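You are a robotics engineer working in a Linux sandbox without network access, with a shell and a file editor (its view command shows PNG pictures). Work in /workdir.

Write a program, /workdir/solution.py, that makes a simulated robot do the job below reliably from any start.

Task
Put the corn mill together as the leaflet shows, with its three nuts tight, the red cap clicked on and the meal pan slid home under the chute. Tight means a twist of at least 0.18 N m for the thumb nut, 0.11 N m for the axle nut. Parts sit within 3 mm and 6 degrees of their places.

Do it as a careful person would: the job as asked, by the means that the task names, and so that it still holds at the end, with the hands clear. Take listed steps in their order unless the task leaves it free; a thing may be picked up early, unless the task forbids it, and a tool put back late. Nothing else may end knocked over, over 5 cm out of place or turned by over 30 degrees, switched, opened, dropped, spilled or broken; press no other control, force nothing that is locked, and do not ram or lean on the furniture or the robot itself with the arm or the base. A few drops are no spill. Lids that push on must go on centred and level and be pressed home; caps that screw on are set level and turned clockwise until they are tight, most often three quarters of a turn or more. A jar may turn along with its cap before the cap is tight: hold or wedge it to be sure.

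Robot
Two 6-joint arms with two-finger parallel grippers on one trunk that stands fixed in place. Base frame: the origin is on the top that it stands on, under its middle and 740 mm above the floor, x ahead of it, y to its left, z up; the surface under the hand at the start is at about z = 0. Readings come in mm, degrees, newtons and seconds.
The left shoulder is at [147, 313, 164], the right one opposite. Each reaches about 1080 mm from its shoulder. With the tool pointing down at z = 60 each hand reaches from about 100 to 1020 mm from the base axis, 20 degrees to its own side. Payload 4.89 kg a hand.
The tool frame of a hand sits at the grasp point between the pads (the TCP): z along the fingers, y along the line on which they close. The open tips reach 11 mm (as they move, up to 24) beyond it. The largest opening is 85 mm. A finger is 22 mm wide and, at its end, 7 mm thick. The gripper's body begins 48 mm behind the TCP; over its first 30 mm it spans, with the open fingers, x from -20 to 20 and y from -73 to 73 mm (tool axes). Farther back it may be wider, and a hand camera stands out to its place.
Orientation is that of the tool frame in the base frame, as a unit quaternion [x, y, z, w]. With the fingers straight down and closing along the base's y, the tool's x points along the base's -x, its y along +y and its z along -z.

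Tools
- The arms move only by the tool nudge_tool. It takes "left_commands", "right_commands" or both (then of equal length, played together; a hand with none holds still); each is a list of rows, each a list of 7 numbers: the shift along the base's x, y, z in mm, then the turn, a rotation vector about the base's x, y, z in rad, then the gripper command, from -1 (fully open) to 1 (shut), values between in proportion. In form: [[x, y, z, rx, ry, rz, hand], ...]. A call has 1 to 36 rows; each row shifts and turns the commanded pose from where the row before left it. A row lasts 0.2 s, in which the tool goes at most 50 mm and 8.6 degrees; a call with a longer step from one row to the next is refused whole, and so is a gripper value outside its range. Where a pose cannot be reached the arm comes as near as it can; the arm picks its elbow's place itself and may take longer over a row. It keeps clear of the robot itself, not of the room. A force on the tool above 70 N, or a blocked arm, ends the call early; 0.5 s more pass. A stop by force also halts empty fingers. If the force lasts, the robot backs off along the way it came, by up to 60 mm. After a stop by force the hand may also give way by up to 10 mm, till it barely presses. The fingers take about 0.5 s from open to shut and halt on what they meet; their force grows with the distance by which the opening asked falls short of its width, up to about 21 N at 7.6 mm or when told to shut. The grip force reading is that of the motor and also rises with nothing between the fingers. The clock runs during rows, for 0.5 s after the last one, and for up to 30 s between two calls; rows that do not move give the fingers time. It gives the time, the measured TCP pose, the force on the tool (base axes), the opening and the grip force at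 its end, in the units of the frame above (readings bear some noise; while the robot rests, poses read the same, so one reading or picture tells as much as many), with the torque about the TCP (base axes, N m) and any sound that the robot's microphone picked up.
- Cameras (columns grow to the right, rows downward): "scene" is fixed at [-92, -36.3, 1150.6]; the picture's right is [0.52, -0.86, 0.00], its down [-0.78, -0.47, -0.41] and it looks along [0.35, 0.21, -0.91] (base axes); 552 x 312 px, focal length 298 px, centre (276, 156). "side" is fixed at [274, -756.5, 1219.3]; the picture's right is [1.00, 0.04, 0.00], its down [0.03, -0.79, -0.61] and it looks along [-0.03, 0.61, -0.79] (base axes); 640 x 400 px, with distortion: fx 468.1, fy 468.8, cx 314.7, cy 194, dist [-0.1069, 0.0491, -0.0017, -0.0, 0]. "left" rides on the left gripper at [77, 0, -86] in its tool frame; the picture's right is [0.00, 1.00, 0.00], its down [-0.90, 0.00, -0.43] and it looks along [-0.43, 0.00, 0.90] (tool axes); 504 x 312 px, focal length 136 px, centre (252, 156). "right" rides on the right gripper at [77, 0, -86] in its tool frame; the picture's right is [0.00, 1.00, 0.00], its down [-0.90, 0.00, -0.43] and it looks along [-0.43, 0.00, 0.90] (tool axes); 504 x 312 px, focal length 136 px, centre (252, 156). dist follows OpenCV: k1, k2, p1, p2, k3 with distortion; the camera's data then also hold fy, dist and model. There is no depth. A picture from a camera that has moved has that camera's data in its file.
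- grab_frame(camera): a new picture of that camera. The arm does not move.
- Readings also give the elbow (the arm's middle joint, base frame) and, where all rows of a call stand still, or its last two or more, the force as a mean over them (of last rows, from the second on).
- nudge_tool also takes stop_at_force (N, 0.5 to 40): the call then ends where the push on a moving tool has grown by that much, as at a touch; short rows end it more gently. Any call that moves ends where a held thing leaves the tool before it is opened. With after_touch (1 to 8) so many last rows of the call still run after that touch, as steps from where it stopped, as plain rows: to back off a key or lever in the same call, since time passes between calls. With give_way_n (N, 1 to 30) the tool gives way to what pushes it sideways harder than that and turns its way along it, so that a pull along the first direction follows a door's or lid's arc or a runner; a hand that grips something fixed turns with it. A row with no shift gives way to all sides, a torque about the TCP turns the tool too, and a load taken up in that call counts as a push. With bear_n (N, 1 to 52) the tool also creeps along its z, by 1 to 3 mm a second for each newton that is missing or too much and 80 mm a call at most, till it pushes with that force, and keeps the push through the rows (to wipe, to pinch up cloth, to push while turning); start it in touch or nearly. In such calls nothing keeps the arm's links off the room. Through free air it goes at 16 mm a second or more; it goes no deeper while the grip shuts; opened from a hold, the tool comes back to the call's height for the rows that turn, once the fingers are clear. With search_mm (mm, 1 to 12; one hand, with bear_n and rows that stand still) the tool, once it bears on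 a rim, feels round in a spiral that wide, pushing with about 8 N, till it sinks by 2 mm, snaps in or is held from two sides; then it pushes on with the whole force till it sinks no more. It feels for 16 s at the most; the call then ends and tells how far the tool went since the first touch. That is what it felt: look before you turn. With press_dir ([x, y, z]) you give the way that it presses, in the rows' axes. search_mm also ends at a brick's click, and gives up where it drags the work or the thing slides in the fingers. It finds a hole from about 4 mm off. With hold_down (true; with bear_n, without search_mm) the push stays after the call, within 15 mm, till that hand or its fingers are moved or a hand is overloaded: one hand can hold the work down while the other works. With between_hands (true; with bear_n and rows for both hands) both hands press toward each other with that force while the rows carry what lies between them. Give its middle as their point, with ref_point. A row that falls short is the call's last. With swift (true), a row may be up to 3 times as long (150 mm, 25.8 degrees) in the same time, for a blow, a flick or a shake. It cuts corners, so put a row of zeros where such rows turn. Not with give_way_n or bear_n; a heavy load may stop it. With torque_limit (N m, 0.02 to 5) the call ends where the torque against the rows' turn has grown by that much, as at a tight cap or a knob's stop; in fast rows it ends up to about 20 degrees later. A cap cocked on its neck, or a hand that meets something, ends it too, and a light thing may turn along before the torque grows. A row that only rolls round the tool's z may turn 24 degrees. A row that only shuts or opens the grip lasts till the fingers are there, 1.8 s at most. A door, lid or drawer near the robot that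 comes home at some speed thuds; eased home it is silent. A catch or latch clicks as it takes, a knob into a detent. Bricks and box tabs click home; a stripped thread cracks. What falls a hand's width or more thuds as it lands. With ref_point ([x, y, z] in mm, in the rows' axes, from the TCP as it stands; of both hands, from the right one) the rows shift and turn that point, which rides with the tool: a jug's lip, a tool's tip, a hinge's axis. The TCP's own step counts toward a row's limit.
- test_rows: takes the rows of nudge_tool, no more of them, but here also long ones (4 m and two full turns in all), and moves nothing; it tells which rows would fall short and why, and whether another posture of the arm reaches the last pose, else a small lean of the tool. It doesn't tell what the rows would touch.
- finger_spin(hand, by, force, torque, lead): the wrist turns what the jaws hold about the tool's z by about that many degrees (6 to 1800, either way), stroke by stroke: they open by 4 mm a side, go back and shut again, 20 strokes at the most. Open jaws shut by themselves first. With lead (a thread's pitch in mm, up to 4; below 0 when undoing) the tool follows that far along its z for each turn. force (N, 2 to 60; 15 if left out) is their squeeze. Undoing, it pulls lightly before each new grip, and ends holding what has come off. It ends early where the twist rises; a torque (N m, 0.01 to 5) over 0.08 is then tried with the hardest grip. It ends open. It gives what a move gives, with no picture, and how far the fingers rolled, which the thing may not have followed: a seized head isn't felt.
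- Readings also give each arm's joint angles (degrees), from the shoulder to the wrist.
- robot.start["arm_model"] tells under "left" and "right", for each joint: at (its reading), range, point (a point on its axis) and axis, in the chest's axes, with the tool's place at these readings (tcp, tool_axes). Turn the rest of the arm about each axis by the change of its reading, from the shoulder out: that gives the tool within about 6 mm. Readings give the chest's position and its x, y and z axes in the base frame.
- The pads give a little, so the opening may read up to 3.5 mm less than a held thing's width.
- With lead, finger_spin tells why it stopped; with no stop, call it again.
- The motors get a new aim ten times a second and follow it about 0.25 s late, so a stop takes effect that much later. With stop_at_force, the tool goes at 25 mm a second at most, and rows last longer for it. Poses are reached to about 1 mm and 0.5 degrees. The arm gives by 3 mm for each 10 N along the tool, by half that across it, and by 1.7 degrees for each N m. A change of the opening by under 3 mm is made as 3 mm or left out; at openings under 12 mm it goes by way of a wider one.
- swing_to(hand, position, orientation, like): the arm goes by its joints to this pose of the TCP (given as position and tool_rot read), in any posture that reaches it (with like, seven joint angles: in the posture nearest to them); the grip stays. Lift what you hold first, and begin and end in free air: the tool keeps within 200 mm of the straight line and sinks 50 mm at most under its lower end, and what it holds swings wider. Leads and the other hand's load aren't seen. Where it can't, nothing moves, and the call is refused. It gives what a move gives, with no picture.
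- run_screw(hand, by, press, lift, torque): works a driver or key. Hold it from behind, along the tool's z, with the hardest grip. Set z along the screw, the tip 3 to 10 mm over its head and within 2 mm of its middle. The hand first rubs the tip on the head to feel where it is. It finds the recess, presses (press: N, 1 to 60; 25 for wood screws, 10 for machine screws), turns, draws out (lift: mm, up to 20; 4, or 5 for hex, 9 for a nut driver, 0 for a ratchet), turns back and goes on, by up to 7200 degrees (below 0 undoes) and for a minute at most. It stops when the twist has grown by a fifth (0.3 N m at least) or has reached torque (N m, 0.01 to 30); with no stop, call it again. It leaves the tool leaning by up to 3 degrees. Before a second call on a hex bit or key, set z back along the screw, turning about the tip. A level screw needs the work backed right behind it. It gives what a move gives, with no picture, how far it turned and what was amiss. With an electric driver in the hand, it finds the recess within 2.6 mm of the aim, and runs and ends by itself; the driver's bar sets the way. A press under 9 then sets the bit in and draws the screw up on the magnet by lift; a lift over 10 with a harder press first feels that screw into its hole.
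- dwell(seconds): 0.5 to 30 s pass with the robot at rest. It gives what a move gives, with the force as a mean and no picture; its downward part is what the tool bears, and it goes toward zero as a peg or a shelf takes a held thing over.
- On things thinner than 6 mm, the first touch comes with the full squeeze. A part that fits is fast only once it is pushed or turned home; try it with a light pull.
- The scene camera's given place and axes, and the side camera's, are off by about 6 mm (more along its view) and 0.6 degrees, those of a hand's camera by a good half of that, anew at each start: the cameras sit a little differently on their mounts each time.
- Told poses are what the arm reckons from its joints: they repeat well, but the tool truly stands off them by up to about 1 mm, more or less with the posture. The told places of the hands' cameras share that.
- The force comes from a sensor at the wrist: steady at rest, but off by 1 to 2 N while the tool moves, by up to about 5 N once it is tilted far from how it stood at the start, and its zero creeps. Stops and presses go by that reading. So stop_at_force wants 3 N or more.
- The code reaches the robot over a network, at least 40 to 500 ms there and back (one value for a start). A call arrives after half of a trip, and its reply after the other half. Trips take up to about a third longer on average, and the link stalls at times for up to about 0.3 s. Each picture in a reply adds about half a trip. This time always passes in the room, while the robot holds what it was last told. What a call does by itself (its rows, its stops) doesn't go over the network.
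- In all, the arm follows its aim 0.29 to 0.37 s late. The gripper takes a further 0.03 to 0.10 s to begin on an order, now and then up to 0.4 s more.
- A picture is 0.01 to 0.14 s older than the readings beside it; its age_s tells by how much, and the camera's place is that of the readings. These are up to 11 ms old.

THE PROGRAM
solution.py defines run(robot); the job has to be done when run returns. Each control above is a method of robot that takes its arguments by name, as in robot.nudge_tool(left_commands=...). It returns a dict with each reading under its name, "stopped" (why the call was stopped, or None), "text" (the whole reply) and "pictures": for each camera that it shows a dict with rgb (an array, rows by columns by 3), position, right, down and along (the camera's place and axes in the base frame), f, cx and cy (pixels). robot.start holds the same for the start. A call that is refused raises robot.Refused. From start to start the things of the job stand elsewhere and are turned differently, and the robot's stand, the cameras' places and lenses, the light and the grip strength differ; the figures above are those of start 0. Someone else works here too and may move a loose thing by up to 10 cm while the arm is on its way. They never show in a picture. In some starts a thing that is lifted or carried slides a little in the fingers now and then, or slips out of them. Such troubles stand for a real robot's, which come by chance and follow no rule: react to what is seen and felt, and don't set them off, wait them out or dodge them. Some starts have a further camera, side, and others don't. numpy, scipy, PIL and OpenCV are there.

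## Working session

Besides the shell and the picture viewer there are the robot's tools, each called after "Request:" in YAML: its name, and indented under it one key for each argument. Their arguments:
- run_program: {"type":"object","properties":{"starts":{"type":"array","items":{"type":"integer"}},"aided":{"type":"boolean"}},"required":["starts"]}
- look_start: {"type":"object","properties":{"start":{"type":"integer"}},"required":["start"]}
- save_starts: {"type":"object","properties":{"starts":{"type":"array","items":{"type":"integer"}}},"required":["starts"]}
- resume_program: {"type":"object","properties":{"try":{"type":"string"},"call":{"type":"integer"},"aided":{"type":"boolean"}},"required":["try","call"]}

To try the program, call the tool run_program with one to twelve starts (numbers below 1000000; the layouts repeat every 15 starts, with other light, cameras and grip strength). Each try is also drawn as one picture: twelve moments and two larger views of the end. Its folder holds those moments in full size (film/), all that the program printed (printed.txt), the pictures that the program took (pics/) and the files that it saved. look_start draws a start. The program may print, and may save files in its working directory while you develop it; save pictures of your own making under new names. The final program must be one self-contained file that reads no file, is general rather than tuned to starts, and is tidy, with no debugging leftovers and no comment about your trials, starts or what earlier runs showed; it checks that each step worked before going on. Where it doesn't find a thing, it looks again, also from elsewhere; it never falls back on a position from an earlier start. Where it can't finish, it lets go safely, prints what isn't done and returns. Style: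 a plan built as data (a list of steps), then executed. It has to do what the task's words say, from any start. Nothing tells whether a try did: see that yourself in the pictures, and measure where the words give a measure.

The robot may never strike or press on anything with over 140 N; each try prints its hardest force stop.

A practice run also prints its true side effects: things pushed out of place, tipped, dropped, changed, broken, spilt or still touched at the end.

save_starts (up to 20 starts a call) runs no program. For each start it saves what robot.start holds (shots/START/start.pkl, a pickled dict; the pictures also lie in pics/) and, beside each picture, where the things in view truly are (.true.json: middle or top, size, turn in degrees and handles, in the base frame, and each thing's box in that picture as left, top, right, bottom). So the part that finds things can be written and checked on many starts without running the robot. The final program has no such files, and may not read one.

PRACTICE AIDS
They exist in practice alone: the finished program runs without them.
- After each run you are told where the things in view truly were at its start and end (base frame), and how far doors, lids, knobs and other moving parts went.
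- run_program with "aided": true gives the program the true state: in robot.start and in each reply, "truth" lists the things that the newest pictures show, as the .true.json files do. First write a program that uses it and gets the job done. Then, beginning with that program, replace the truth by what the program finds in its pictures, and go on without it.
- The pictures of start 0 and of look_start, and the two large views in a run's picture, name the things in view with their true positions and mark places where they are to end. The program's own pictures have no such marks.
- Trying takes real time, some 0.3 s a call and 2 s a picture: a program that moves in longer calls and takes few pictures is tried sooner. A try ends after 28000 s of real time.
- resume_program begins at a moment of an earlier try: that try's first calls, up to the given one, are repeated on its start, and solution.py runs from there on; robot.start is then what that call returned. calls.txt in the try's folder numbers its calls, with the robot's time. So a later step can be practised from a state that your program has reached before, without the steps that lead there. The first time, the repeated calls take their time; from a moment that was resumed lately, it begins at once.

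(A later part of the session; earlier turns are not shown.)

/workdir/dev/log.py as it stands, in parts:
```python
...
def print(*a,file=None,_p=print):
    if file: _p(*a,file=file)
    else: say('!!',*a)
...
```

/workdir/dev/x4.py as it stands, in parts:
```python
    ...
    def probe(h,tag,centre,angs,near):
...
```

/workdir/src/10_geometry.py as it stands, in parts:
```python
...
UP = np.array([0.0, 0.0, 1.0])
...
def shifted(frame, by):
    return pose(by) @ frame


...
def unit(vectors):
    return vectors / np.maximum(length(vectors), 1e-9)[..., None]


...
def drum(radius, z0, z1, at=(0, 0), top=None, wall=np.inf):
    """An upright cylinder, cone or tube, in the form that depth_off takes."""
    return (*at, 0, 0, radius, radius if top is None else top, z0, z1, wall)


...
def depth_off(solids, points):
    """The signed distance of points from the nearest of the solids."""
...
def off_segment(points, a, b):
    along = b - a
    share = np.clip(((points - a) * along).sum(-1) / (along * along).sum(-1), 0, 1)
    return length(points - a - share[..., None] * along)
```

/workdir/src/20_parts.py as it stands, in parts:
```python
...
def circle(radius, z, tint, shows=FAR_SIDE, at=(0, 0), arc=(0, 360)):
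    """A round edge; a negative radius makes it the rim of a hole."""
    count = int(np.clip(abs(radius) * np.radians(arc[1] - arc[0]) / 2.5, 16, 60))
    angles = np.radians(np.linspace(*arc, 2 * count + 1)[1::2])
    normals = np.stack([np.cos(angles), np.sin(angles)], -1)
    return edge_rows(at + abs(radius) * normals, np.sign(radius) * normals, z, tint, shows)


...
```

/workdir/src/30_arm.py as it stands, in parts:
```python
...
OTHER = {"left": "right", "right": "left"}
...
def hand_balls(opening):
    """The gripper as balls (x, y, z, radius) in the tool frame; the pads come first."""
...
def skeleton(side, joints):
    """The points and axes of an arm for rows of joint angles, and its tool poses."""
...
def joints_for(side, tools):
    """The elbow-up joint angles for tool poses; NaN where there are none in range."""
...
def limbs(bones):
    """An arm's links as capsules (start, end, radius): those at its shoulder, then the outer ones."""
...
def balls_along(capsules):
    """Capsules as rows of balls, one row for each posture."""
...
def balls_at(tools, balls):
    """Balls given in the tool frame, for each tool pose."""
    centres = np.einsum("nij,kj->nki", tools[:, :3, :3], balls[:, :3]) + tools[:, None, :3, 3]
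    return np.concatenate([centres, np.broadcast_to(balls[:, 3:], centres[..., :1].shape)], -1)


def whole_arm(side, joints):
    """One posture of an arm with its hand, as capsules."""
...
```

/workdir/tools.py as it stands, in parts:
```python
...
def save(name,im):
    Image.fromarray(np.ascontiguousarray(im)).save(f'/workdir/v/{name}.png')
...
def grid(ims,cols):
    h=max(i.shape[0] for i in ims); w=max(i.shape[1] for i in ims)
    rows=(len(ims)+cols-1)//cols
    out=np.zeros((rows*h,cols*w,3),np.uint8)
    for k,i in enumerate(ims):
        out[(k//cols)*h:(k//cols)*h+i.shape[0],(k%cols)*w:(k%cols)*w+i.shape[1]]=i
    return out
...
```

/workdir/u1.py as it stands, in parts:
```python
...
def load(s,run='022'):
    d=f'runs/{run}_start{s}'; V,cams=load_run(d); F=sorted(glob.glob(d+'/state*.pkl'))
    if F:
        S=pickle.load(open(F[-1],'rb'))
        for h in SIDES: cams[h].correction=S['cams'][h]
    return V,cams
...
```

```bash
cd /workdir; cat > pr.py <<'E'
from vt import *
import re,collections
D=[d for s in (0,1) for d in pickle.load(open(f'runs/023_start{s}/probe.pkl','rb'))]
S=[]; C=collections.Counter()
for d in D:
    m=re.search(r'\(row (\d+): ([^;]*); short by ([\d.]+) mm and ([\d.]+)',d['text'])
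    row=int(m[1]) if m else None; why=m[2] if m else 'free'
    C[d['tag'],why,'early' if row and row<=11 else '']+=1
    if row and row>11: S.append(dict(d,row=row,why=why,short=float(m[3]),P=d['poses'][row-2]))
    d.update(row=row,why=why,short=m and float(m[3]))
if __name__=='__main__':
    for k,v in sorted(C.items()): print(k,v)
    H=collections.defaultdict(list)
    for s in S: H[s['tag'],s['why'][-10:],round(s['opening'])].append((s['row']-25)*-3)
    for k in sorted(H): print(k,len(H[k]),np.percentile(H[k],[0,10,25,50,75,90,100]))
    print([s['short'] for s in S[:40]])
E
python pr.py
```

```text
('other', 'free', '') 9
('other', 'the arm would meet the other arm', '') 282
('other', 'the arm would meet the other arm', 'early') 8
('other', "the arm would meet the robot's body", '') 139
('own', 'free', '') 2
('own', "the arm would meet the robot's body", '') 418
('stand', 'free', '') 55
('stand', 'the arm would meet the other arm', 'early') 1
('stand', "the arm would meet the robot's body", '') 64
('other', ' other arm', 32) 90 [-27.   -18.   -17.25 -12.    -6.75  -3.     6.  ]
('other', ' other arm', 49) 93 [-27. -21. -15. -12.  -6.   0.   3.]
('other', ' other arm', 70) 99 [-27. -21. -18. -12.  -6.  -3.   6.]
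('other', "bot's body", 32) 50 [-18.   -9.3  -3.    3.    9.   12.   18. ]
('other', "bot's body", 49) 48 [-24.    -9.    -3.     3.     6.75  12.    15.  ]
('other', "bot's body", 70) 41 [-18.  -9.  -6.   3.   6.  12.  15.]
('own', "bot's body", 32) 139 [-27. -18.  -9.  -3.   0.   3.   6.]
('own', "bot's body", 49) 140 [-27. -18. -12.  -6.   0.   0.   9.]
('own', "bot's body", 70) 139 [-24.  -15.6  -9.   -6.    0.    0.6   9. ]
('stand', "bot's body", 32) 27 [-27.  -27.  -24.  -21.  -18.  -16.8 -12. ]
('stand', "bot's body", 49) 19 [-27. -27. -27. -24. -21. -18. -18.]
('stand', "bot's body", 70) 18 [-27. -27. -27. -24. -21. -18.  -6.]
[6.0, 5.0, 3.0, 5.0, 6.0, 6.0, 5.0, 3.0, 4.0, 3.0, 4.0, 4.0, 4.0, 3.0, 4.0, 4.0, 5.0, 3.0, 6.0, 5.0, 3.0, 5.0, 3.0, 6.0, 5.0, 6.0, 3.0, 6.0, 3.0, 4.0, 4.0, 4.0, 5.0, 6.0, 3.0, 6.0, 5.0, 4.0, 4.0, 5.0]
```

```bash
cd /workdir; cat > pr2.py <<'E'
from pr import *
for s in S:
    a,b=s['poses'][s['row']-2],s['poses'][s['row']-1]; s['P']=shifted(b,unit(a[:3,3]-b[:3,3])*s['short'])
def parts(s):
    h=s['side']; j=joints_for(h,s['P']); bones=skeleton(h,j); inner,outer=limbs(bones); B=hand_balls(s['w']); H=balls_at(bones['tool'],B)[0]
    G={'pad':H[:16],'link':H[16:32],'inlink':H[32:48],'palm':H[48:54],'ring':H[54:62],'back':H[62:66],'cam':H[66:71],'flange':H[71:]}
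    for n,c in zip(('elbow','fore','w1','w2','w3'),outer): G[n]=balls_along([c])[0]
    return G,[(a[0],b[0],r) for a,b,r in inner]
N=['base','foot','sh','ua0','ua','elbow','fore','w1','w2','w3','h1','h2','h3']
if __name__=='__main__':
  R=collections.defaultdict(list)
  for s in S:
    if s['tag']=='stand': continue
    G,inner=parts(s)
    caps=inner if s['tag']=='own' else whole_arm(OTHER[s['side']],s['other'])
    if s['tag']=='other' and 'body' in s['why']: caps=caps[:2]
    dd={(n,m):(off_segment(b[:,:3],a,c)-b[:,3]-r).min() for n,b in G.items() for m,(a,c,r) in zip(N,caps) if not(s['tag']=='own' and n in('elbow','fore'))}
    k=min(dd,key=dd.get); R[s['tag'],s['why'][-5:],k].append(round(dd[k]))
  for k in sorted(R): print(k,len(R[k]),sorted(R[k]) if len(R[k])<25 else np.percentile(R[k],[0,10,25,50,75,90,100]))
E
python pr2.py
```

```text
('other', ' body', ('back', 'base')) 1 [30]
('other', ' body', ('cam', 'base')) 7 [17, 21, 26, 27, 28, 28, 29]
('other', ' body', ('link', 'base')) 55 [15.  18.4 26.  31.  35.  36.6 39. ]
('other', ' body', ('link', 'foot')) 22 [24, 25, 25, 28, 28, 29, 29, 32, 34, 34, 34, 34, 36, 36, 36, 36, 36, 37, 37, 39, 42, 43]
('other', ' body', ('pad', 'base')) 7 [27, 28, 30, 35, 35, 36, 40]
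('other', ' body', ('pad', 'foot')) 38 [ 8.   17.   18.25 21.5  27.   30.3  40.  ]
('other', ' body', ('w3', 'base')) 9 [15, 18, 20, 23, 27, 29, 29, 35, 36]
('other', 'r arm', ('back', 'base')) 28 [ 9.   13.   16.75 19.   20.   22.   24.  ]
('other', 'r arm', ('back', 'sh')) 17 [11, 12, 13, 15, 15, 15, 16, 17, 18, 20, 20, 20, 22, 23, 24, 26, 28]
('other', 'r arm', ('back', 'ua')) 1 [15]
('other', 'r arm', ('back', 'ua0')) 4 [24, 27, 27, 28]
('other', 'r arm', ('cam', 'base')) 27 [ 0.   1.6  6.   8.   9.  10.  13. ]
('other', 'r arm', ('cam', 'sh')) 34 [-1.    4.3   7.25 12.5  18.75 21.   31.  ]
('other', 'r arm', ('cam', 'ua')) 1 [7]
('other', 'r arm', ('cam', 'ua0')) 4 [6, 13, 14, 16]
('other', 'r arm', ('inlink', 'base')) 1 [17]
('other', 'r arm', ('inlink', 'sh')) 1 [17]
('other', 'r arm', ('link', 'base')) 51 [ 8. 11. 12. 14. 16. 18. 22.]
('other', 'r arm', ('link', 'sh')) 32 [ 7.   12.1  14.75 18.5  22.   26.   28.  ]
('other', 'r arm', ('link', 'ua')) 2 [20, 37]
('other', 'r arm', ('link', 'ua0')) 14 [16, 22, 22, 22, 23, 23, 24, 25, 27, 27, 27, 28, 29, 31]
('other', 'r arm', ('pad', 'base')) 20 [9, 9, 9, 9, 11, 11, 12, 12, 13, 14, 14, 14, 15, 16, 18, 18, 20, 21, 22, 24]
('other', 'r arm', ('pad', 'sh')) 5 [15, 17, 17, 20, 27]
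('other', 'r arm', ('pad', 'ua0')) 1 [31]
('other', 'r arm', ('palm', 'sh')) 10 [16, 17, 17, 19, 20, 21, 24, 26, 27, 28]
('other', 'r arm', ('w1', 'ua0')) 2 [19, 23]
('other', 'r arm', ('w2', 'sh')) 3 [15, 15, 17]
('other', 'r arm', ('w2', 'ua0')) 7 [20, 20, 21, 21, 21, 21, 22]
('other', 'r arm', ('w3', 'base')) 1 [16]
('other', 'r arm', ('w3', 'sh')) 14 [7, 10, 11, 14, 16, 17, 17, 17, 18, 19, 19, 19, 21, 22]
('other', 'r arm', ('w3', 'ua')) 2 [17, 26]
('own', ' body', ('back', 'sh')) 8 [27, 30, 30, 31, 31, 33, 33, 37]
('own', ' body', ('cam', 'sh')) 95 [-1.   6.4 13.  16.  19.  22.  42. ]
('own', ' body', ('link', 'base')) 3 [22, 24, 25]
('own', ' body', ('link', 'sh')) 185 [10. 17. 21. 26. 29. 31. 95.]
('own', ' body', ('pad', 'base')) 2 [23, 30]
('own', ' body', ('pad', 'foot')) 19 [12, 12, 15, 19, 21, 21, 21, 25, 30, 30, 31, 31, 31, 32, 33, 34, 34, 34, 34]
('own', ' body', ('pad', 'sh')) 92 [ 7. 13. 21. 27. 29. 31. 49.]
('own', ' body', ('palm', 'sh')) 1 [20]
('own', ' body', ('w2', 'ua0')) 13 [25, 26, 27, 27, 27, 28, 29, 36, 48, 57, 63, 107, 110]
```

```bash
cd /workdir; cat > pr3.py <<'E'
from pr2 import *
ims=[]
for tag in ('other','own'):
  for z in (15,45,75,105,135,170):
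    im=np.full((400,400,3),255,np.uint8); k=1.0
    for s in S:
        if s['tag']!=tag or (tag=='other' and s['other'][0]>-100): continue
        G,_=parts(s); c=np.array([60,-420 if tag=='other' else 420])
        for n in ('pad','link','inlink','palm','ring','back','w3','cam'):
            for b in G[n]:
                if abs(b[2]-z)<b[3]:
                    r=np.sqrt(b[3]**2-(b[2]-z)**2); cv2.circle(im,(int(200-(b[1]-c[1])*k),int(250-(b[0]-c[0])*k)),int(r*k),((255,0,0) if 'body' in s['why'] else (0,0,255)) if n!='cam' else (0,200,0),-1)
    for r in (60,80,100,120): cv2.circle(im,(200,250),int(r*k),(0,0,0),1)
    cv2.putText(im,f'{tag} z{z}',(5,390),0,.6,(0,0,0),1); ims.append(im[60:])
save('pr3',grid(ims,4))
E
python pr3.py
```

```text
(no output)
```

View /workdir/v/pr3.png

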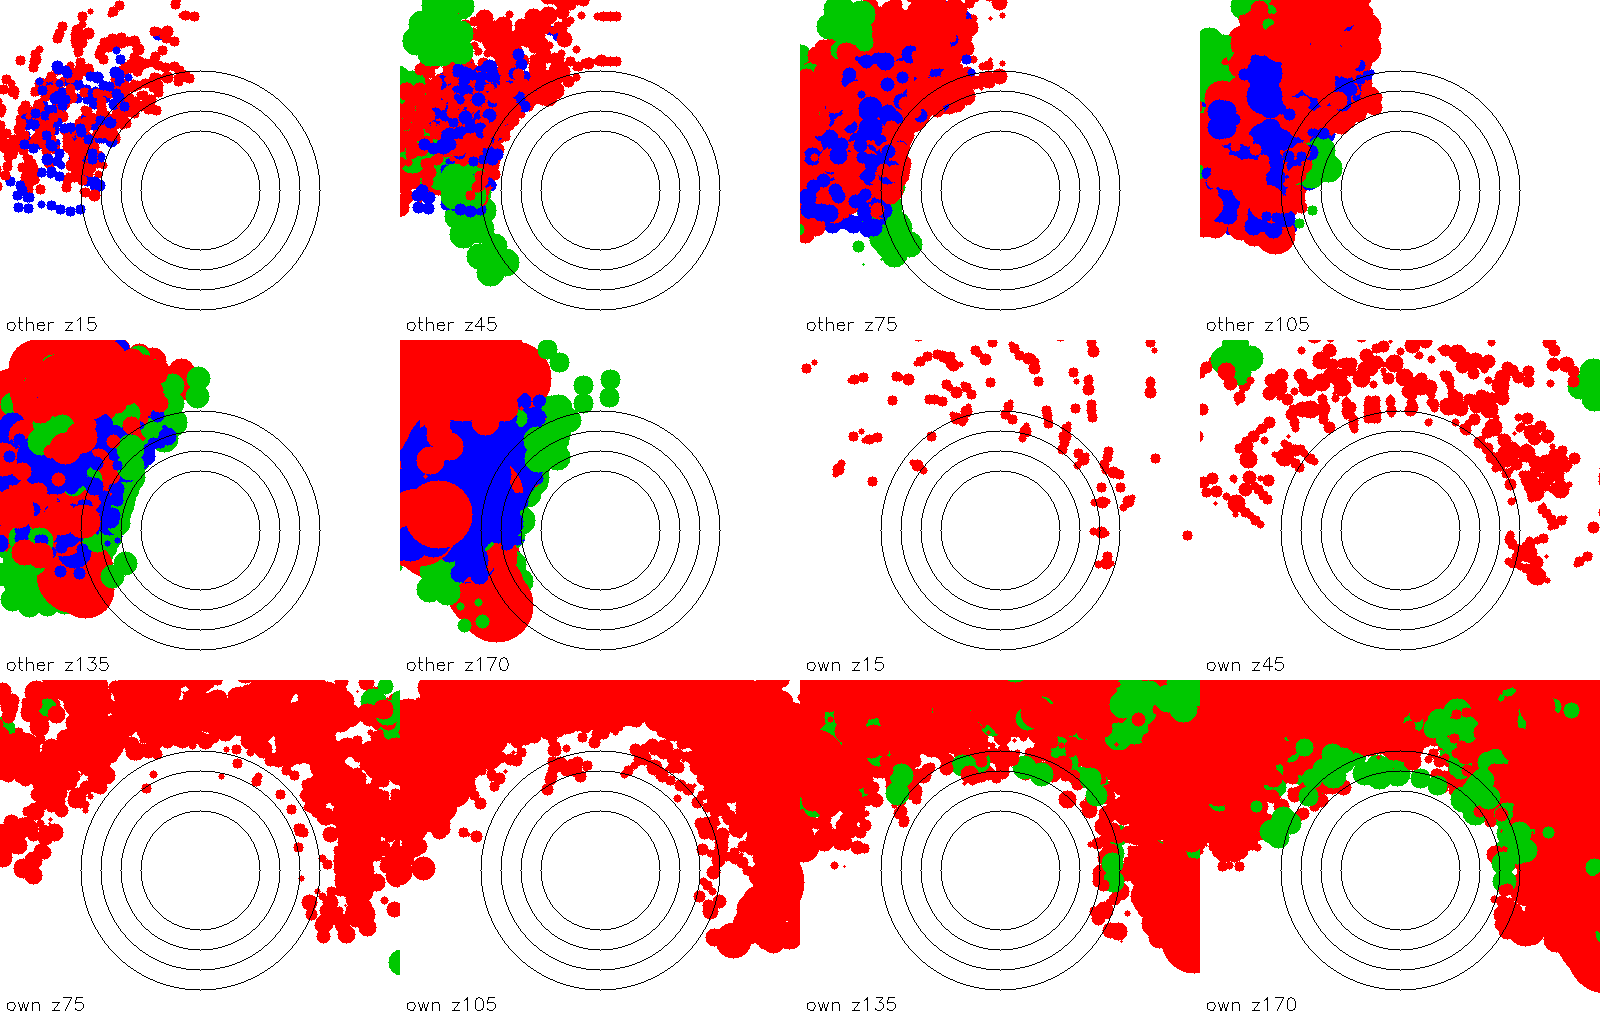

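```bash
cd /workdir; cat > pr4.py <<'E'
from pr2 import *
from scipy.optimize import least_squares
GN=['pad','link','inlink','palm','ring','back','cam','flange','w1','w2','w3']
T=[s for s in S if s['tag']!='stand']
for s in T:
    G,_=parts(s); s['B']=np.vstack([G[n] for n in GN]); s['g']=np.concatenate([[i]*len(G[n]) for i,n in enumerate(GN)])
    b=skeleton(s['side'],joints_for(s['side'],s['P'])) if s['tag']=='own' else skeleton(OTHER[s['side']],s['other'])
    s['bones']={k:v[0] for k,v in b.items()}
P0=dict(footR=76,footH=100,baseR=60,baseTop=10,shR=60,shL=150,ua0R=58,ua0L=60,uaR=50,sh0=0,ua00=0,off=138,**{n:18 for n in GN})
def model(p,s,detail=False):
    b=s['bones']; c=s['B'][:,:3]; r=s['B'][:,3]+np.array([p[n] for n in GN])[s['g']]; sh=b['base']+p['off']*b['inward']
    d=np.array([depth_off([drum(p['footR'],-50,p['footH'],b['base'][:2])],c),
       off_segment(c,b['base']-100*UP,b['base']+p['baseTop']*UP)-p['baseR'],
       off_segment(c,b['base']+p['sh0']*b['inward'],b['base']+p['shL']*b['inward'])-p['shR'],
       off_segment(c,sh+p['ua00']*b['upper'],sh+p['ua0L']*b['upper'])-p['ua0R'],
       off_segment(c,sh,sh+425*b['upper'])-p['uaR']])-r
    if detail: i,k=np.unravel_index(d.argmin(),d.shape); return d.min(),['foot','base','sh','ua0','ua'][i],GN[s['g'][k]]
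    return d.min()
K=list(P0); x0=np.array([P0[k] for k in K],float)
def res(x): p=dict(zip(K,x)); return np.r_[[model(p,s) for s in T],(x-x0)*.15]
r=least_squares(res,x0,loss='soft_l1',f_scale=2,diff_step=None,max_nfev=25,x_scale=1); p=dict(zip(K,r.x)); print({k:round(v,1) for k,v in p.items()})
R=collections.defaultdict(list)
for s in T:
    d,a,b=model(p,s,True); R[s['tag'],s['why'][-5:],a,b].append(round(d)); s['d']=d
for k in sorted(R): print(k,len(R[k]),sorted(R[k]) if len(R[k])<15 else np.percentile(R[k],[0,10,25,50,75,90,100]))
for w in (32,49,70): print(w,np.percentile([s['d'] for s in T if s['opening']==w],[0,5,25,50,75,95,100]))
for s in T:
    if s['d']>12: print(s['tag'],s['P'][:3,3].round(),'%.0f'%s['d'],joints_for(s['side'],s['P'])[0].round())
E
time python pr4.py
```

```text
{'footR': np.float64(82.1), 'footH': np.float64(69.4), 'baseR': np.float64(60.9), 'baseTop': np.float64(-15.7), 'shR': np.float64(70.3), 'shL': np.float64(136.3), 'ua0R': np.float64(67.3), 'ua0L': np.float64(58.4), 'uaR': np.float64(44.1), 'sh0': np.float64(17.3), 'ua00': np.float64(0.0), 'off': np.float64(137.7), 'pad': np.float64(16.5), 'link': np.float64(17.1), 'inlink': np.float64(15.5), 'palm': np.float64(17.8), 'ring': np.float64(18.0), 'back': np.float64(18.6), 'cam': np.float64(7.2), 'flange': np.float64(16.3), 'w1': np.float64(15.3), 'w2': np.float64(16.3), 'w3': np.float64(15.7)}
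('other', ' body', 'base', 'link') 3 [-1, 0, 1]
('other', ' body', 'foot', 'cam') 3 [-2, 4, 6]
('other', ' body', 'foot', 'link') 101 [-11.  -6.  -3.   1.   3.   5.   7.]
('other', ' body', 'foot', 'pad') 31 [-14.  -6.  -5.  -3.   0.   3.   4.]
('other', ' body', 'sh', 'link') 1 [-1]
('other', 'r arm', 'base', 'back') 22 [-6.  -1.9 -1.   0.   1.   1.   2. ]
('other', 'r arm', 'base', 'cam') 15 [-8.  -1.6 -1.   0.   0.   1.   1. ]
('other', 'r arm', 'base', 'link') 19 [-6.  -2.2 -1.   0.   0.5  1.2  2. ]
('other', 'r arm', 'base', 'pad') 4 [0, 1, 3, 3]
('other', 'r arm', 'foot', 'link') 3 [-4, -1, 2]
('other', 'r arm', 'foot', 'pad') 4 [-9, -5, -3, -2]
('other', 'r arm', 'sh', 'back') 20 [-5.  -4.  -4.  -1.5  1.   1.1  2. ]
('other', 'r arm', 'sh', 'cam') 33 [-5.  -3.8 -2.   1.   4.   4.  12. ]
('other', 'r arm', 'sh', 'link') 56 [-7.   -4.5  -2.25 -1.    1.    2.    4.  ]
('other', 'r arm', 'sh', 'pad') 24 [-2.  -1.7 -1.   0.   2.   2.7  4. ]
('other', 'r arm', 'sh', 'palm') 13 [-5, -5, -2, -1, 0, 0, 0, 0, 0, 1, 1, 2, 2]
('other', 'r arm', 'sh', 'w2') 1 [-4]
('other', 'r arm', 'sh', 'w3') 7 [-5, -4, -3, -2, -1, 2, 4]
('other', 'r arm', 'ua0', 'back') 6 [-4, 0, 0, 0, 1, 1]
('other', 'r arm', 'ua0', 'cam') 9 [-10, -4, -3, -1, 0, 1, 3, 4, 6]
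('other', 'r arm', 'ua0', 'link') 27 [-10.   -4.   -3.    0.    2.    2.4  16. ]
('other', 'r arm', 'ua0', 'pad') 1 [6]
('other', 'r arm', 'ua0', 'w2') 11 [-6, -6, -5, -5, -4, -4, -4, -4, -3, -1, 0]
('other', 'r arm', 'ua0', 'w3') 7 [-1, 0, 0, 1, 2, 2, 3]
('own', ' body', 'foot', 'pad') 22 [-11.    -7.8   -3.5    2.     6.75   8.     9.  ]
('own', ' body', 'sh', 'back') 9 [-2, 1, 2, 2, 2, 4, 4, 9, 12]
('own', ' body', 'sh', 'cam') 82 [-19.   -11.9   -2.75   0.     2.     3.    24.  ]
('own', ' body', 'sh', 'link') 205 [-18.   -9.6  -4.    1.    3.    4.   68. ]
('own', ' body', 'sh', 'pad') 83 [-19. -14.  -4.   1.   3.   5.  25.]
('own', ' body', 'sh', 'palm') 1 [1]
('own', ' body', 'ua0', 'link') 2 [-4, -2]
('own', ' body', 'ua0', 'w2') 14 [-1, 0, 1, 1, 2, 2, 3, 6, 11, 23, 32, 38, 82, 84]
32 [-17.73 -11.27  -3.03   0.23   2.26   6.02  43.9 ]
49 [-19.49 -10.52  -2.67   0.1    2.04   7.32  84.32]
70 [-15.64  -9.09  -2.62   0.18   2.06   8.02  81.81]
own [280. 481. 150.] 18 [-48. -52. 150. 108.  93.  16.]
own [266. 440. 150.] 17 [-46. -51. 147.  95.  90. -97.]
own [265. 426. 150.] 16 [-43. -52. 147.  95.  90. 112.]
own [319. 363. 150.] 20 [-39. -59. 152. 103.  72. -61.]
own [264. 445. 150.] 25 [ -48.  -52.  147.   95.   90. -138.]
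own [256. 466. 200.] 44 [-55. -53. 140.  86.  90. -27.]
own [242. 443. 200.] 34 [-39. -56. 142.  90.  99.  64.]
own [342. 443. 200.] 84 [-42. -52. 146. 112.  81. 154.]
own [267. 429. 150.] 29 [-43. -51. 147.  95.  90. 142.]
own [224. 435. 200.] 12 [-41. -53. 139.  82.  99. -66.]
own [259. 457. 200.] 26 [ -52.  -53.  140.   87.   90. -114.]
own [247. 397. 200.] 16 [-38. -57. 140.  83.  90. 142.]
own [305. 452. 200.] 63 [-49. -52. 142.  97.  83. 135.]
own [258. 458. 150.] 15 [-52. -53. 147.  94.  90.  19.]
own [242. 489. 200.] 25 [-64. -55. 140.  85.  90. -39.]
own [238. 509. 200.] 22 [ -69.  -54.  140.   86.   90. -129.]
other [ 137. -149.  200.] 16 [ 69.  12.  98. 110.  90.  90.]
own [242. 477. 150.] 14 [ -62.  -57.  147.   91.   90. -153.]
own [373. 384. 150.] 23 [-43. -51. 156. 121.  64. 124.]
own [251. 472. 200.] 36 [-58. -54. 140.  86.  90.  30.]
own [360. 411. 150.] 36 [-56. -54. 153. 104.  60. -81.]
own [339. 423. 150.] 38 [-41. -52. 153. 118.  79. 148.]
own [259. 410. 200.] 37 [ -40.  -54.  140.   86.   90. -154.]
own [305. 441. 150.] 24 [-45. -52. 150. 106.  85. -33.]
own [368. 422. 150.] 32 [-54. -53. 155. 112.  62. 112.]
own [254. 523. 200.] 68 [ -47.  -52.  145.  107.  105. -133.]
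own [308. 491. 200.] 82 [ -42.  -52.  147.  114.   95. -166.]
own [267. 436. 200.] 29 [-45. -52. 140.  88.  90.  58.]
real	0m42.323s
user	0m44.216s
sys	0m0.091s
```

```bash
cd /workdir; for s in 45 47 48 58; do echo == $s; grep -E "tighten|SOUND|!!|pin|stay|DONE (meal|thumb|axle|mill|crank|grip)" runs/022_start$s/log.txt | cut -c1-210; done
```

```text
== 45
[158] DONE meal pan (array([-72.8,   0.1,  10. ]), 90.0, 0) call 63
[169] !! thrust ring: the thrust ring was not gripped
[183] !! thrust ring: the thrust ring has been moved
[216]   stay {'bear_n': 8, 'search_mm': 4} moved [  0.2  -0.5 -60.7] z 137.2 F [0.9 0.8 0.7] stopped in row 3 (left hand): it sank and bears again, or is held from true-est [ 0.7  0.  -0.1] yaw 0.0 tilt 1/0.4 
[254]   stay {'bear_n': 8, 'search_mm': 4} moved [  1.5   0.8 -80.1] z 192.1 F [ 1.1  0.5 -1.3]  true-est [ 0.9 -1.5 -0. ] yaw -0.3 tilt 1/0.8 
[390]   stay {'bear_n': 8, 'search_mm': 4} moved [-1.6  2.1 -5.5] z 143.5 F [ 0.  -0.4  0.8] stopped in row 3 (right hand): it sank and bears again, or is held fro true-est [ 0.5 -0.5 -0.4] yaw 1.0 tilt 0/0.8 
[441]   stay {'bear_n': 8, 'search_mm': 4} moved [  0.1  -1.3 -37.2] z 105.3 F [-0.5 -0.9 -2.2] stopped in row 3 (right hand): it sank and bears again, or is held fro true-est [ 1.   3.  -1.2] yaw 0.1 tilt 0/0.
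[494]   stay {'bear_n': 8, 'search_mm': 4} moved [  0.7  -0.1 -25.4] z 115.0 F [-1.1 -0.5  1. ] stopped in row 3 (right hand): it sank and bears again, or is held fro true-est [ 0.2 -1.9  1.3] yaw 0.3 tilt 0/0.
[585]   stay {'bear_n': 8, 'search_mm': 4} moved [-0.6  0.  -5.9] z 138.7 F [-0.7  1.6  1.5] stopped in row 3 (right hand): it sank and bears again, or is held fro true-est [ 1.  -0.5  0.4] yaw 0.0 tilt 0/0.9 
[690]   tighten most 0.30 T 0.28 slack -0.02 room 298 true-est [-0.2  0.5 -0.1] yaw 0.0 tilt 0/0.6 
[694] DONE thumb nut (array([  0.2,  88.1, 105. ]), -153.0, 0) call 276
[826]   tighten most 0.04 T 0.05 slack 0.01 room 28 true-est [ 0.4 -0.2 -0.2] yaw 0.0 tilt 0/0.6 
[854]   tighten most 0.33 T 0.34 slack 0.01 room 247 true-est [ 0.2 -0.3  0. ] yaw 0.0 tilt 0/0.4 
[859] DONE thumb nut (array([  0.2, -87.9, 105. ]), -9.0, 0) call 344
[953] DONE mill crank (array([  0.7,   0.1, 152. ]), 0.0, 0) call 379
[1115]   tighten most 0.55 T 0.54 slack -0.01 room 295 true-est [ 0.9  0.4 -0.4] yaw 0.0 tilt 0/0.3 
[1119] DONE axle nut (array([  0.2,   0.1, 173. ]), 170.0, 0) call 442
[1153]   pin [ 0.37 -0.38 -0.  ] match 0.40 true-est [ 1.  -0.5  0.3] yaw 0.4 tilt 0/0.0
[1166] DONE crank grip (array([ 99.2,   0.1, 162. ]), 15.0, 0) call 458
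[1213] !! grip cap: the crank cannot be made out
[1242] !! grip cap: the crank cannot be made out
[1285]   pin [-0.06  0.73  0.  ] match 0.37 true-est [-0.2  0.5  0.1] yaw -0.1 tilt 0/0.0
[1304]     SOUND heard: snap ['heard']
[1306]   stay {'bear_n': 18} moved [ 1.1 -0.1 -3.6] z 233.5 F [ 2.5  1.3 16.2]   heard: snap
[1312]   stay {'bear_n': 34} moved [ 1.7  0.4 -3.7] z 231.7 F [ 4.3  0.5 30.5]   
[1317] DONE grip cap (array([ 99.2,   1.1, 202. ]), 72.0, 0) call 529
== 47
[200] DONE meal pan (array([-74. ,  -1.1,  10. ]), -91.0, 0) call 79
[263]   stay {'bear_n': 8, 'search_mm': 4} moved [  1.7  -0.6 -80.3] z 191.4 F [-0.9  0.3 -2. ]  true-est [ 0.1 -0.6  0.3] yaw -0.4 tilt 1/0.6 
[272]   stay {'bear_n': 8, 'search_mm': 4} moved [ -0.9  -1.3 -15.1] z 169.7 F [-0.5  0.7  0.3] stopped in row 3 (left hand): it sank and bears again, or is held from true-est [ 1.   0.2 -0. ] yaw -0.4 tilt 0/0
[414]   stay {'bear_n': 8, 'search_mm': 4} moved [ -1.7   1.6 -36.8] z 105.5 F [ 0.7 -0.5 -2.5] stopped in row 3 (right hand): it sank and bears again, or is held fro true-est [-0.6 -0.9 -0.6] yaw -0.2 tilt 0/0
[455]   stay {'bear_n': 8, 'search_mm': 4} moved [ -0.7   1.1 -24.9] z 116.4 F [-0.4  0.   0.6] stopped in row 3 (right hand): it sank and bears again, or is held fro true-est [-0.2 -2.9  1.2] yaw -0.3 tilt 0/0
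[518]   stay {'bear_n': 8, 'search_mm': 4} moved [ -1.3  -2.5 -19.9] z 123.0 F [0.  0.5 0.7] stopped in row 3 (right hand): it sank and bears again, or is held fro true-est [0.  3.4 5. ] yaw 0.0 tilt 1/0.2 
[659]   tighten most 0.33 T 0.34 slack 0.01 room 269 true-est [-0.2 -0.4 -0.1] yaw 0.0 tilt 0/0.3 
[663] DONE thumb nut (array([ -1. ,  87.9, 105. ]), 139.0, 0) call 278
[814]   tighten most 0.32 T 0.32 slack 0.0 room 218 true-est [ 0.1  0.1 -0.1] yaw 0.0 tilt 0/0.4 
[818] DONE thumb nut (array([ -1. , -88.1, 105. ]), -47.0, 0) call 347
[913] DONE mill crank (array([ -0.5,  -0.1, 152. ]), 0.0, 0) call 383
[1026]   tighten most 0.33 T 0.34 slack 0.01 room 308 true-est [-0.1 -0.3  0.4] yaw 0.0 tilt 0/0.2 
[1029] DONE axle nut (array([ -1. ,  -0.1, 173. ]), 101.0, 0) call 430
[1048]   pin [ 0.05 -0.28 -0.  ] match 0.36 true-est [ 0.9 -0.6  0.6] yaw 0.4 tilt 0/0.0
[1063] DONE crank grip (array([ 99. ,  -0.1, 162. ]), 109.0, 0) call 446
[1078]   pin [ 0.04 -0.33  0.  ] match 0.25 true-est [0.9 0.  0.6] yaw 0.0 tilt 0/0.0
[1095]     SOUND heard: snap ['heard']
[1097]   stay {'bear_n': 18} moved [ 1.1  0.3 -4.1] z 233.8 F [ 1.9  1.1 16. ]   heard: snap
[1102]   stay {'bear_n': 34} moved [ 2.  -0.9 -4.1] z 232.0 F [ 2.5  1.  30.2]   
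[1107] DONE grip cap (array([ 99. ,  -0.1, 202. ]), -36.0, 1) call 472
== 48
[112] !! meal pan: the meal pan is not between the fingers
[118] !! meal pan: the meal pan has been moved
[182] DONE meal pan (array([-73.5,   0.6,  10. ]), -90.0, 0) call 85
[230]   stay {'bear_n': 8, 'search_mm': 4} moved [  0.2  -0.4 -60.6] z 137.7 F [-4.3 11.8  9.2]  true-est [-0.4 -0.4  0.1] yaw 0.0 tilt 1/0.3 
[238] !! square drive sleeve: the right arm did not arrive: None
[269]   stay {'bear_n': 8, 'search_mm': 4} moved [  0.4  -1.3 -79.7] z 209.9 F [-0.7 -0.5 -0.8]  true-est [  0.3   0.2 -16.8] yaw 0.3 tilt 1/0.6 
[281]   stay {'bear_n': 8, 'search_mm': 4} moved [ 1.3  1.6 -7.8] z 186.8 F [-1.1 -2.3  0. ] stopped in row 3 (left hand): it sank and bears again, or is held from true-est [ -0.4   0.6 -15.7] yaw 0.0 tilt 1/0.
[287]   stay {'bear_n': 8, 'search_mm': 4} moved [-1.  -1.1 -0.2] z 186.6 F [ 0.8 -0.7 -2.4] stopped in row 3 (left hand): it sank and bears again, or is held from true-est [ -0.2   1.3 -15.5] yaw -0.1 tilt 0/0
[306]   stay {'bear_n': 8, 'search_mm': 4} moved [  1.6  -0.9 -80. ] z 208.3 F [ 1.9 -2.  -1.3]  true-est [  3.3  -2.  -15.3] yaw -0.1 tilt 0/3.0 
[326]   stay {'bear_n': 8, 'search_mm': 4} moved [ 1.7 -0.4 -1.1] z 184.9 F [-2.9  2.8 10.5]  true-est [  5.2  -1.8 -14.1] yaw -0.4 tilt 1/4.8 
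[331] !! square drive sleeve: the square drive sleeve does not go on
[346] !! square drive sleeve: the square drive sleeve has been moved
[386]   stay {'bear_n': 8, 'search_mm': 4} moved [ -1.1  -0.8 -80.4] z 192.7 F [-0.4  0.4 -1.3]  true-est [-1.2 -0.7  0.1] yaw 0.2 tilt 1/1.3 
[423]   stay {'bear_n': 8, 'search_mm': 4} moved [ -0.2   0.2 -54.3] z 137.5 F [-1.4  0.8 -1.3] stopped in row 3 (right hand): it sank and bears again, or is held fro true-est [-1.  -0.6 -0.9] yaw 0.0 tilt 1/0.
[572] !! thumb nut: the thumb nut did not come up with the hand
[647]   tighten most 0.04 T 0.06 slack 0.02 room 30 true-est [-0.1  0.1 -0.6] yaw 0.0 tilt 0/0.6 
[701]   tighten most 0.30 T 0.31 slack 0.01 room 287 true-est [ 0.4 -0.2  0.3] yaw 0.0 tilt 0/0.4 
[704] DONE thumb nut (array([ -0.5,  88.6, 105. ]), 25.0, 0) call 326
[817]   tighten most 0.30 T 0.33 slack 0.03 room 174 true-est [-0.3 -0.1 -0.5] yaw 0.0 tilt 0/0.4 
[820] DONE thumb nut (array([ -0.5, -87.4, 105. ]), -172.0, 0) call 384
[859]   stay {'bear_n': 8, 'search_mm': 4} moved [  0.9  -0.8 -32.8] z 164.8 F [-1.2  1.5  1.1] stopped in row 3 (right hand): it sank and bears again, or is held fro true-est [-1.5 -0.7  0.1] yaw 1.7 tilt 0/0.
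[902] DONE mill crank (array([ -0. ,  -0.4, 152. ]), 0.0, 0) call 420
[924]   stay {'bear_n': 8, 'search_mm': 4} moved [ 1.2  0.4 -5.3] z 208.3 F [ 0.7 -1.8  0.6] stopped in row 3 (left hand): it sank and bears again, or is held from true-est [-1.1 -0.6  0.3] yaw 0.0 tilt 0/0.5 
[1010]   tighten most 0.23 T 0.24 slack 0.01 room 302 true-est [ 0.1 -0.1  0.1] yaw 0.0 tilt 0/0.1 
[1013] DONE axle nut (array([ -0.5,   0.6, 173. ]), 124.0, 0) call 470
[1033]   pin [ 0.32 -1.3  -0.  ] match 0.46 true-est [ 0.4 -0.5  0.7] yaw 0.3 tilt 0/0.0
[1046] DONE crank grip (array([ 98.5,  -1.4, 162. ]), 70.0, 0) call 487
[1066]   pin [-0.1  -0.76 -0.  ] match 0.32 true-est [ 0.1 -0.   0.7] yaw 0.2 tilt 0/0.0
[1084]     SOUND heard: snap ['heard']
[1086]   stay {'bear_n': 18} moved [ 0.9  0.  -3.7] z 234.4 F [ 2.5 -0.5 15.5]   heard: snap
[1090]   stay {'bear_n': 34} moved [ 2.   0.4 -3.7] z 232.8 F [ 2.6 -0.4 29.5]   
[1093] DONE grip cap (array([ 98.5,  -0.4, 202. ]), 71.0, 0) call 516
== 58
[140] DONE meal pan (array([-72.2,  -1.1,  10. ]), -90.0, 0) call 64
[193]   stay {'bear_n': 8, 'search_mm': 4} moved [  1.1  -0.7 -80.7] z 205.1 F [ 0.3  0.4 -1.3]  true-est [0.1 1.8 0.6] yaw 0.3 tilt 0/0.1 
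[500]   tighten most 0.04 T 0.04 slack 0.01 room 30 true-est [0.2 0.4 0. ] yaw 0.0 tilt 0/0.4 
[518]   tighten most 0.32 T 0.33 slack 0.01 room 309 true-est [ 0.2  0.  -0.5] yaw 0.0 tilt 0/0.6 
[522] DONE thumb nut (array([  0.8,  87.9, 105. ]), -65.0, 0) call 260
[626]   tighten most 0.04 T 0.03 slack 0.01 room 30 true-est [ 0.3  0.7 -0.5] yaw 0.0 tilt 0/0.2 
[649]   tighten most 0.31 T 0.32 slack 0.01 room 214 true-est [ 0.  -0.2  0. ] yaw 0.0 tilt 0/0.4 
[653] DONE thumb nut (array([  0.8, -88.1, 105. ]), -178.0, 0) call 332
[714] DONE mill crank (array([  1.3,  -0.1, 152. ]), 0.0, 0) call 363
[815]   tighten most 0.36 T 0.37 slack 0.01 room 307 true-est [0.2 0.4 0.2] yaw 0.0 tilt 0/0.3 
[818] DONE axle nut (array([  0.8,  -0.1, 173. ]), -1.0, 0) call 411
[838]   pin [-0.04  0.53  0.  ] match 0.29 true-est [ 1.   0.2 -0.3] yaw 0.0 tilt 0/0.0
[848] DONE crank grip (array([100.8,  -0.1, 162. ]), -103.0, 0) call 426
[860]   pin [-0.27  2.    0.  ] match 0.27 true-est [ 0.2  0.4 -0.9] yaw -1.0 tilt 0/0.0
[877]     SOUND heard: snap ['heard']
[879]   stay {'bear_n': 18} moved [ 0.9  0.  -3.9] z 234.2 F [ 2.1  0.7 15.7]   heard: snap
[883]   stay {'bear_n': 34} moved [ 1.9 -0.9 -4. ] z 232.4 F [ 2.4  2.  29.6]   
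[887] DONE grip cap (array([ 99.8,  -0.1, 202. ]), -62.0, 0) call 453
```

```bash
cd /workdir; for s in 45 58; do echo == $s; grep -A40 -m1 "PICK crank grip" runs/022_start$s/log.txt | cut -c1-190; done; grep -B3 -A22 -m1 "PICK square" runs/022_start48/log.txt | cut -c1-190
```

```text
== 45
[1119] PICK crank grip [  77. -215.] left lean 0 worth 11.1 park 160 call 442
[1149]   lifted w 25.9 held [ 0.07  0.   42.97] true-est [-0.4 -0.   0.7] yaw 0.0 tilt 0/0.1
[1153]   measured [-0.06  0.02 -0.01] match 0.63 true-est [ 0.2 -0.1  0.1] yaw 0.0 tilt 0/0.3
[1153]   pin [ 0.37 -0.38 -0.  ] match 0.40 true-est [ 1.  -0.5  0.3] yaw 0.4 tilt 0/0.0
[1161]   sink to 159.5 free foot [101.   -0.6 159.7] F [3.7 1.1 1.5] true-est [-0.2  0.4  0.3] yaw 0.0 tilt 0/0.3 
[1162]   sink to 154.0 stop foot [101.6  -0.3 158.7] F [1.7 0.3 1.3] true-est [-0.8  0.1 -0.7] yaw 0.0 tilt 2/0.3 
[1166] DONE crank grip (array([ 99.2,   0.1, 162. ]), 15.0, 0) call 458
[1166] PICK grip cap [269.   2.] left lean 10 worth 5.1 park 160 call 458
[1185]   lifted w 18.0 held [-1.51  0.   28.78] true-est [ 1.5  0.7 -0.3] yaw 0.0 tilt 0/0.0
[1185]   measured [-0.01 -0.01 -0.  ] match 0.31 true-est [1.4 0.7 0.7] yaw 0.0 tilt 0/0.0
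[1198] PICK grip cap [330. -20.] left lean 0 worth 14.4 park 160 call 472
[1210]   lifted w 18.0 held [-0.32  0.   28.66] true-est [ 0.8  0.5 -0.3] yaw 0.0 tilt 0/0.2
[1213]   measured [-0.01 -0.06 -0.  ] match 0.25 true-est [ 1.9  0.1 -0.3] yaw 0.0 tilt 0/0.1
[1213] !! grip cap: the crank cannot be made out
[1227] PICK grip cap [330. -20.] left lean 0 worth 14.4 park 160 call 487
[1240]   lifted w 18.0 held [-0.08  0.   27.93] true-est [ 2.4 -0.1 -0.1] yaw 0.0 tilt 0/0.3
[1242]   measured [-0.07 -0.05 -0.  ] match 0.21 true-est [ 1.6 -0.1 -0.2] yaw 0.0 tilt 0/0.3
[1242] !! grip cap: the crank cannot be made out
[1256] PICK grip cap [331. -20.] right lean 0 worth 11.7 park 10 call 502
[1282]   lifted w 17.6 held [-0.21  0.   27.46] true-est [ 0.6 -0.6 -0.4] yaw 0.0 tilt 0/0.0
[1285]   measured [ 0.01 -0.02  0.  ] match 0.31 true-est [ 0.5 -0.3 -0.3] yaw 0.0 tilt 0/0.3
[1285]   pin [-0.06  0.73  0.  ] match 0.37 true-est [-0.2  0.5  0.1] yaw -0.1 tilt 0/0.0
[1293]   sink to 203.5 stop foot [100.4   1.3 205.4] F [-1.   0.7  0.6] true-est [-0.2 -0.2 -0.4] yaw 0.0 tilt 1/0.3 
[1304]     SOUND heard: snap ['heard']
[1306]   stay {'bear_n': 18} moved [ 1.1 -0.1 -3.6] z 233.5 F [ 2.5  1.3 16.2]   heard: snap
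[1312]   stay {'bear_n': 34} moved [ 1.7  0.4 -3.7] z 231.7 F [ 4.3  0.5 30.5]   
[1317] DONE grip cap (array([ 99.2,   1.1, 202. ]), 72.0, 0) call 529
[1328] END
== 58
[818] PICK crank grip [ 182. -310.] left lean 0 worth 11.7 park 160 call 411
[834]   lifted w 26.0 held [ 0.34  0.   43.83] true-est [ 0.5 -0.2  0.4] yaw 0.0 tilt 0/0.0
[838]   measured [-0.1   0.18 -0.01] match 0.69 true-est [ 1.  -0.1  0.3] yaw 0.0 tilt 0/0.1
[838]   pin [-0.04  0.53  0.  ] match 0.29 true-est [ 1.   0.2 -0.3] yaw 0.0 tilt 0/0.0
[844]   sink to 159.5 free foot [100.3   0.5 159.9] F [0.1 1.6 3.7] true-est [0.1 0.1 0.1] yaw 0.0 tilt 0/0.2 
[846]   sink to 154.0 stop foot [100.6   0.5 158.2] F [-0.2  0.8  3. ] true-est [ 0.8  0.1 -0.2] yaw 0.0 tilt 1/0.1 
[848] DONE crank grip (array([100.8,  -0.1, 162. ]), -103.0, 0) call 426
[848] PICK grip cap [ 404. -162.] left lean 0 worth 14.3 park 160 call 426
[858]   lifted w 18.0 held [ 0.74  0.   27.36] true-est [0.3 0.1 0. ] yaw 0.0 tilt 0/0.0
[860]   measured [-0.17  0.13 -0.01] match 0.37 true-est [ 0.9 -0.3  0.6] yaw 0.0 tilt 0/0.3
[860]   pin [-0.27  2.    0.  ] match 0.27 true-est [ 0.2  0.4 -0.9] yaw -1.0 tilt 0/0.0
[866]   sink to 203.5 free foot [ 99.8   2.3 203.6] F [-0.9  0.7  0.8] true-est [ 0.6 -0.7  0.4] yaw 0.0 tilt 0/0.4 
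[877]     SOUND heard: snap ['heard']
[879]   stay {'bear_n': 18} moved [ 0.9  0.  -3.9] z 234.2 F [ 2.1  0.7 15.7]   heard: snap
[883]   stay {'bear_n': 34} moved [ 1.9 -0.9 -4. ] z 232.4 F [ 2.4  2.  29.6]   
[887] DONE grip cap (array([ 99.8,  -0.1, 202. ]), -62.0, 0) call 453
[898] END
[230]   stay {'bear_n': 8, 'search_mm': 4} moved [  0.2  -0.4 -60.6] z 137.7 F [-4.3 11.8  9.2]  true-est [-0.4 -0.4  0.1] yaw 0.0 tilt 1/0.3 
[230]   sink to 119.5 free foot [ -0.1  -0.  111.9] F [-4.3 11.8  9.2] true-est [-0.4 -0.4  0.1] yaw 0.0 tilt 1/0.3 
[234] DONE thrust ring (array([-0.5,  0.6, 63. ]), -149.0, 0) call 103
[234] PICK square drive sleeve [538. 159.] left lean 0 worth 13.6 park 10 call 103
[238] !! square drive sleeve: the right arm did not arrive: None
[238] PICK square drive sleeve [538. 159.] left lean 0 worth 14.1 park 10 call 104
[249]   lifted w 16.1 held [ -0.68   0.   100.06] true-est [ 0.8 -0.6 18.8] yaw -0.5 tilt 1/0.1
[252]   measured [ 0.   -0.11  0.01] match 0.25 true-est [ 0.6 -0.8 18.6] yaw -0.2 tilt 1/0.1
[258]   sink to 69.5 stop foot [ -0.7  -0.3 189.5] F [ 0.6 -0.9 -1.7] true-est [ -0.1   0.1 -16.5] yaw 0.2 tilt 0/0.2 
[269]   stay {'bear_n': 8, 'search_mm': 4} moved [  0.4  -1.3 -79.7] z 209.9 F [-0.7 -0.5 -0.8]  true-est [  0.3   0.2 -16.8] yaw 0.3 tilt 1/0.6 
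[271]   sink to 69.5 stop foot [ 0.1  0.  94.5] F [-0.2 -1.3 -2.1] true-est [  0.1  -0.2 -16.5] yaw 0.3 tilt 1/0.7 
[281]   stay {'bear_n': 8, 'search_mm': 4} moved [ 1.3  1.6 -7.8] z 186.8 F [-1.1 -2.3  0. ] stopped in row 3 (left hand): it sank and bears again, or is held from true-est [ -0.4   0.6 -15.
[282]   sink to 69.5 stop foot [ 0.6 -0.8 86.7] F [-0.2 -2.1 -1.4] true-est [ -0.4   0.6 -15.7] yaw 0.0 tilt 0/0.9 
[287]   stay {'bear_n': 8, 'search_mm': 4} moved [-1.  -1.1 -0.2] z 186.6 F [ 0.8 -0.7 -2.4] stopped in row 3 (left hand): it sank and bears again, or is held from true-est [ -0.2   1.3 -15.
[295]   sink to 69.5 stop foot [ -0.5  -0.3 188.2] F [ 0.8 -1.9 -1.8] true-est [ -0.3   0.1 -15.2] yaw -0.1 tilt 0/0.2 
[306]   stay {'bear_n': 8, 'search_mm': 4} moved [  1.6  -0.9 -80. ] z 208.3 F [ 1.9 -2.  -1.3]  true-est [  3.3  -2.  -15.3] yaw -0.1 tilt 0/3.0 
[308]   sink to 69.5 stop foot [-3.5  2.  86.1] F [ 1.2 -2.3 -1.8] true-est [  3.7  -2.2 -15.1] yaw 0.0 tilt 0/3.2 
[326]   stay {'bear_n': 8, 'search_mm': 4} moved [ 1.7 -0.4 -1.1] z 184.9 F [-2.9  2.8 10.5]  true-est [  5.2  -1.8 -14.1] yaw -0.4 tilt 1/4.8 
[331] !! square drive sleeve: the square drive sleeve does not go on
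[342] PICK square drive sleeve [538. 160.] left lean 0 worth 14.3 park 10 call 136
[346] !! square drive sleeve: the square drive sleeve has been moved
[346] PICK square drive sleeve [542. 164.] right lean 0 worth 12.2 park 10 call 138
[363]   lifted w 16.1 held [-0.14  0.   99.71] true-est [ 0.4 -0.4 -0. ] yaw 0.2 tilt 0/0.4
[366]   measured [ 0.1  -0.18  0.08] match 0.47 true-est [1.7 0.6 0.3] yaw 0.0 tilt 0/0.5
[374]   sink to 69.5 stop foot [ -0.2   0.6 173.3] F [-1.5 -0.3 -1.1] true-est [-0.3 -1.  -0.3] yaw 0.0 tilt 0/0.1 
[386]   stay {'bear_n': 8, 'search_mm': 4} moved [ -1.1  -0.8 -80.4] z 192.7 F [-0.4  0.4 -1.3]  true-est [-1.2 -0.7  0.1] yaw 0.2 tilt 1/1.3 
```

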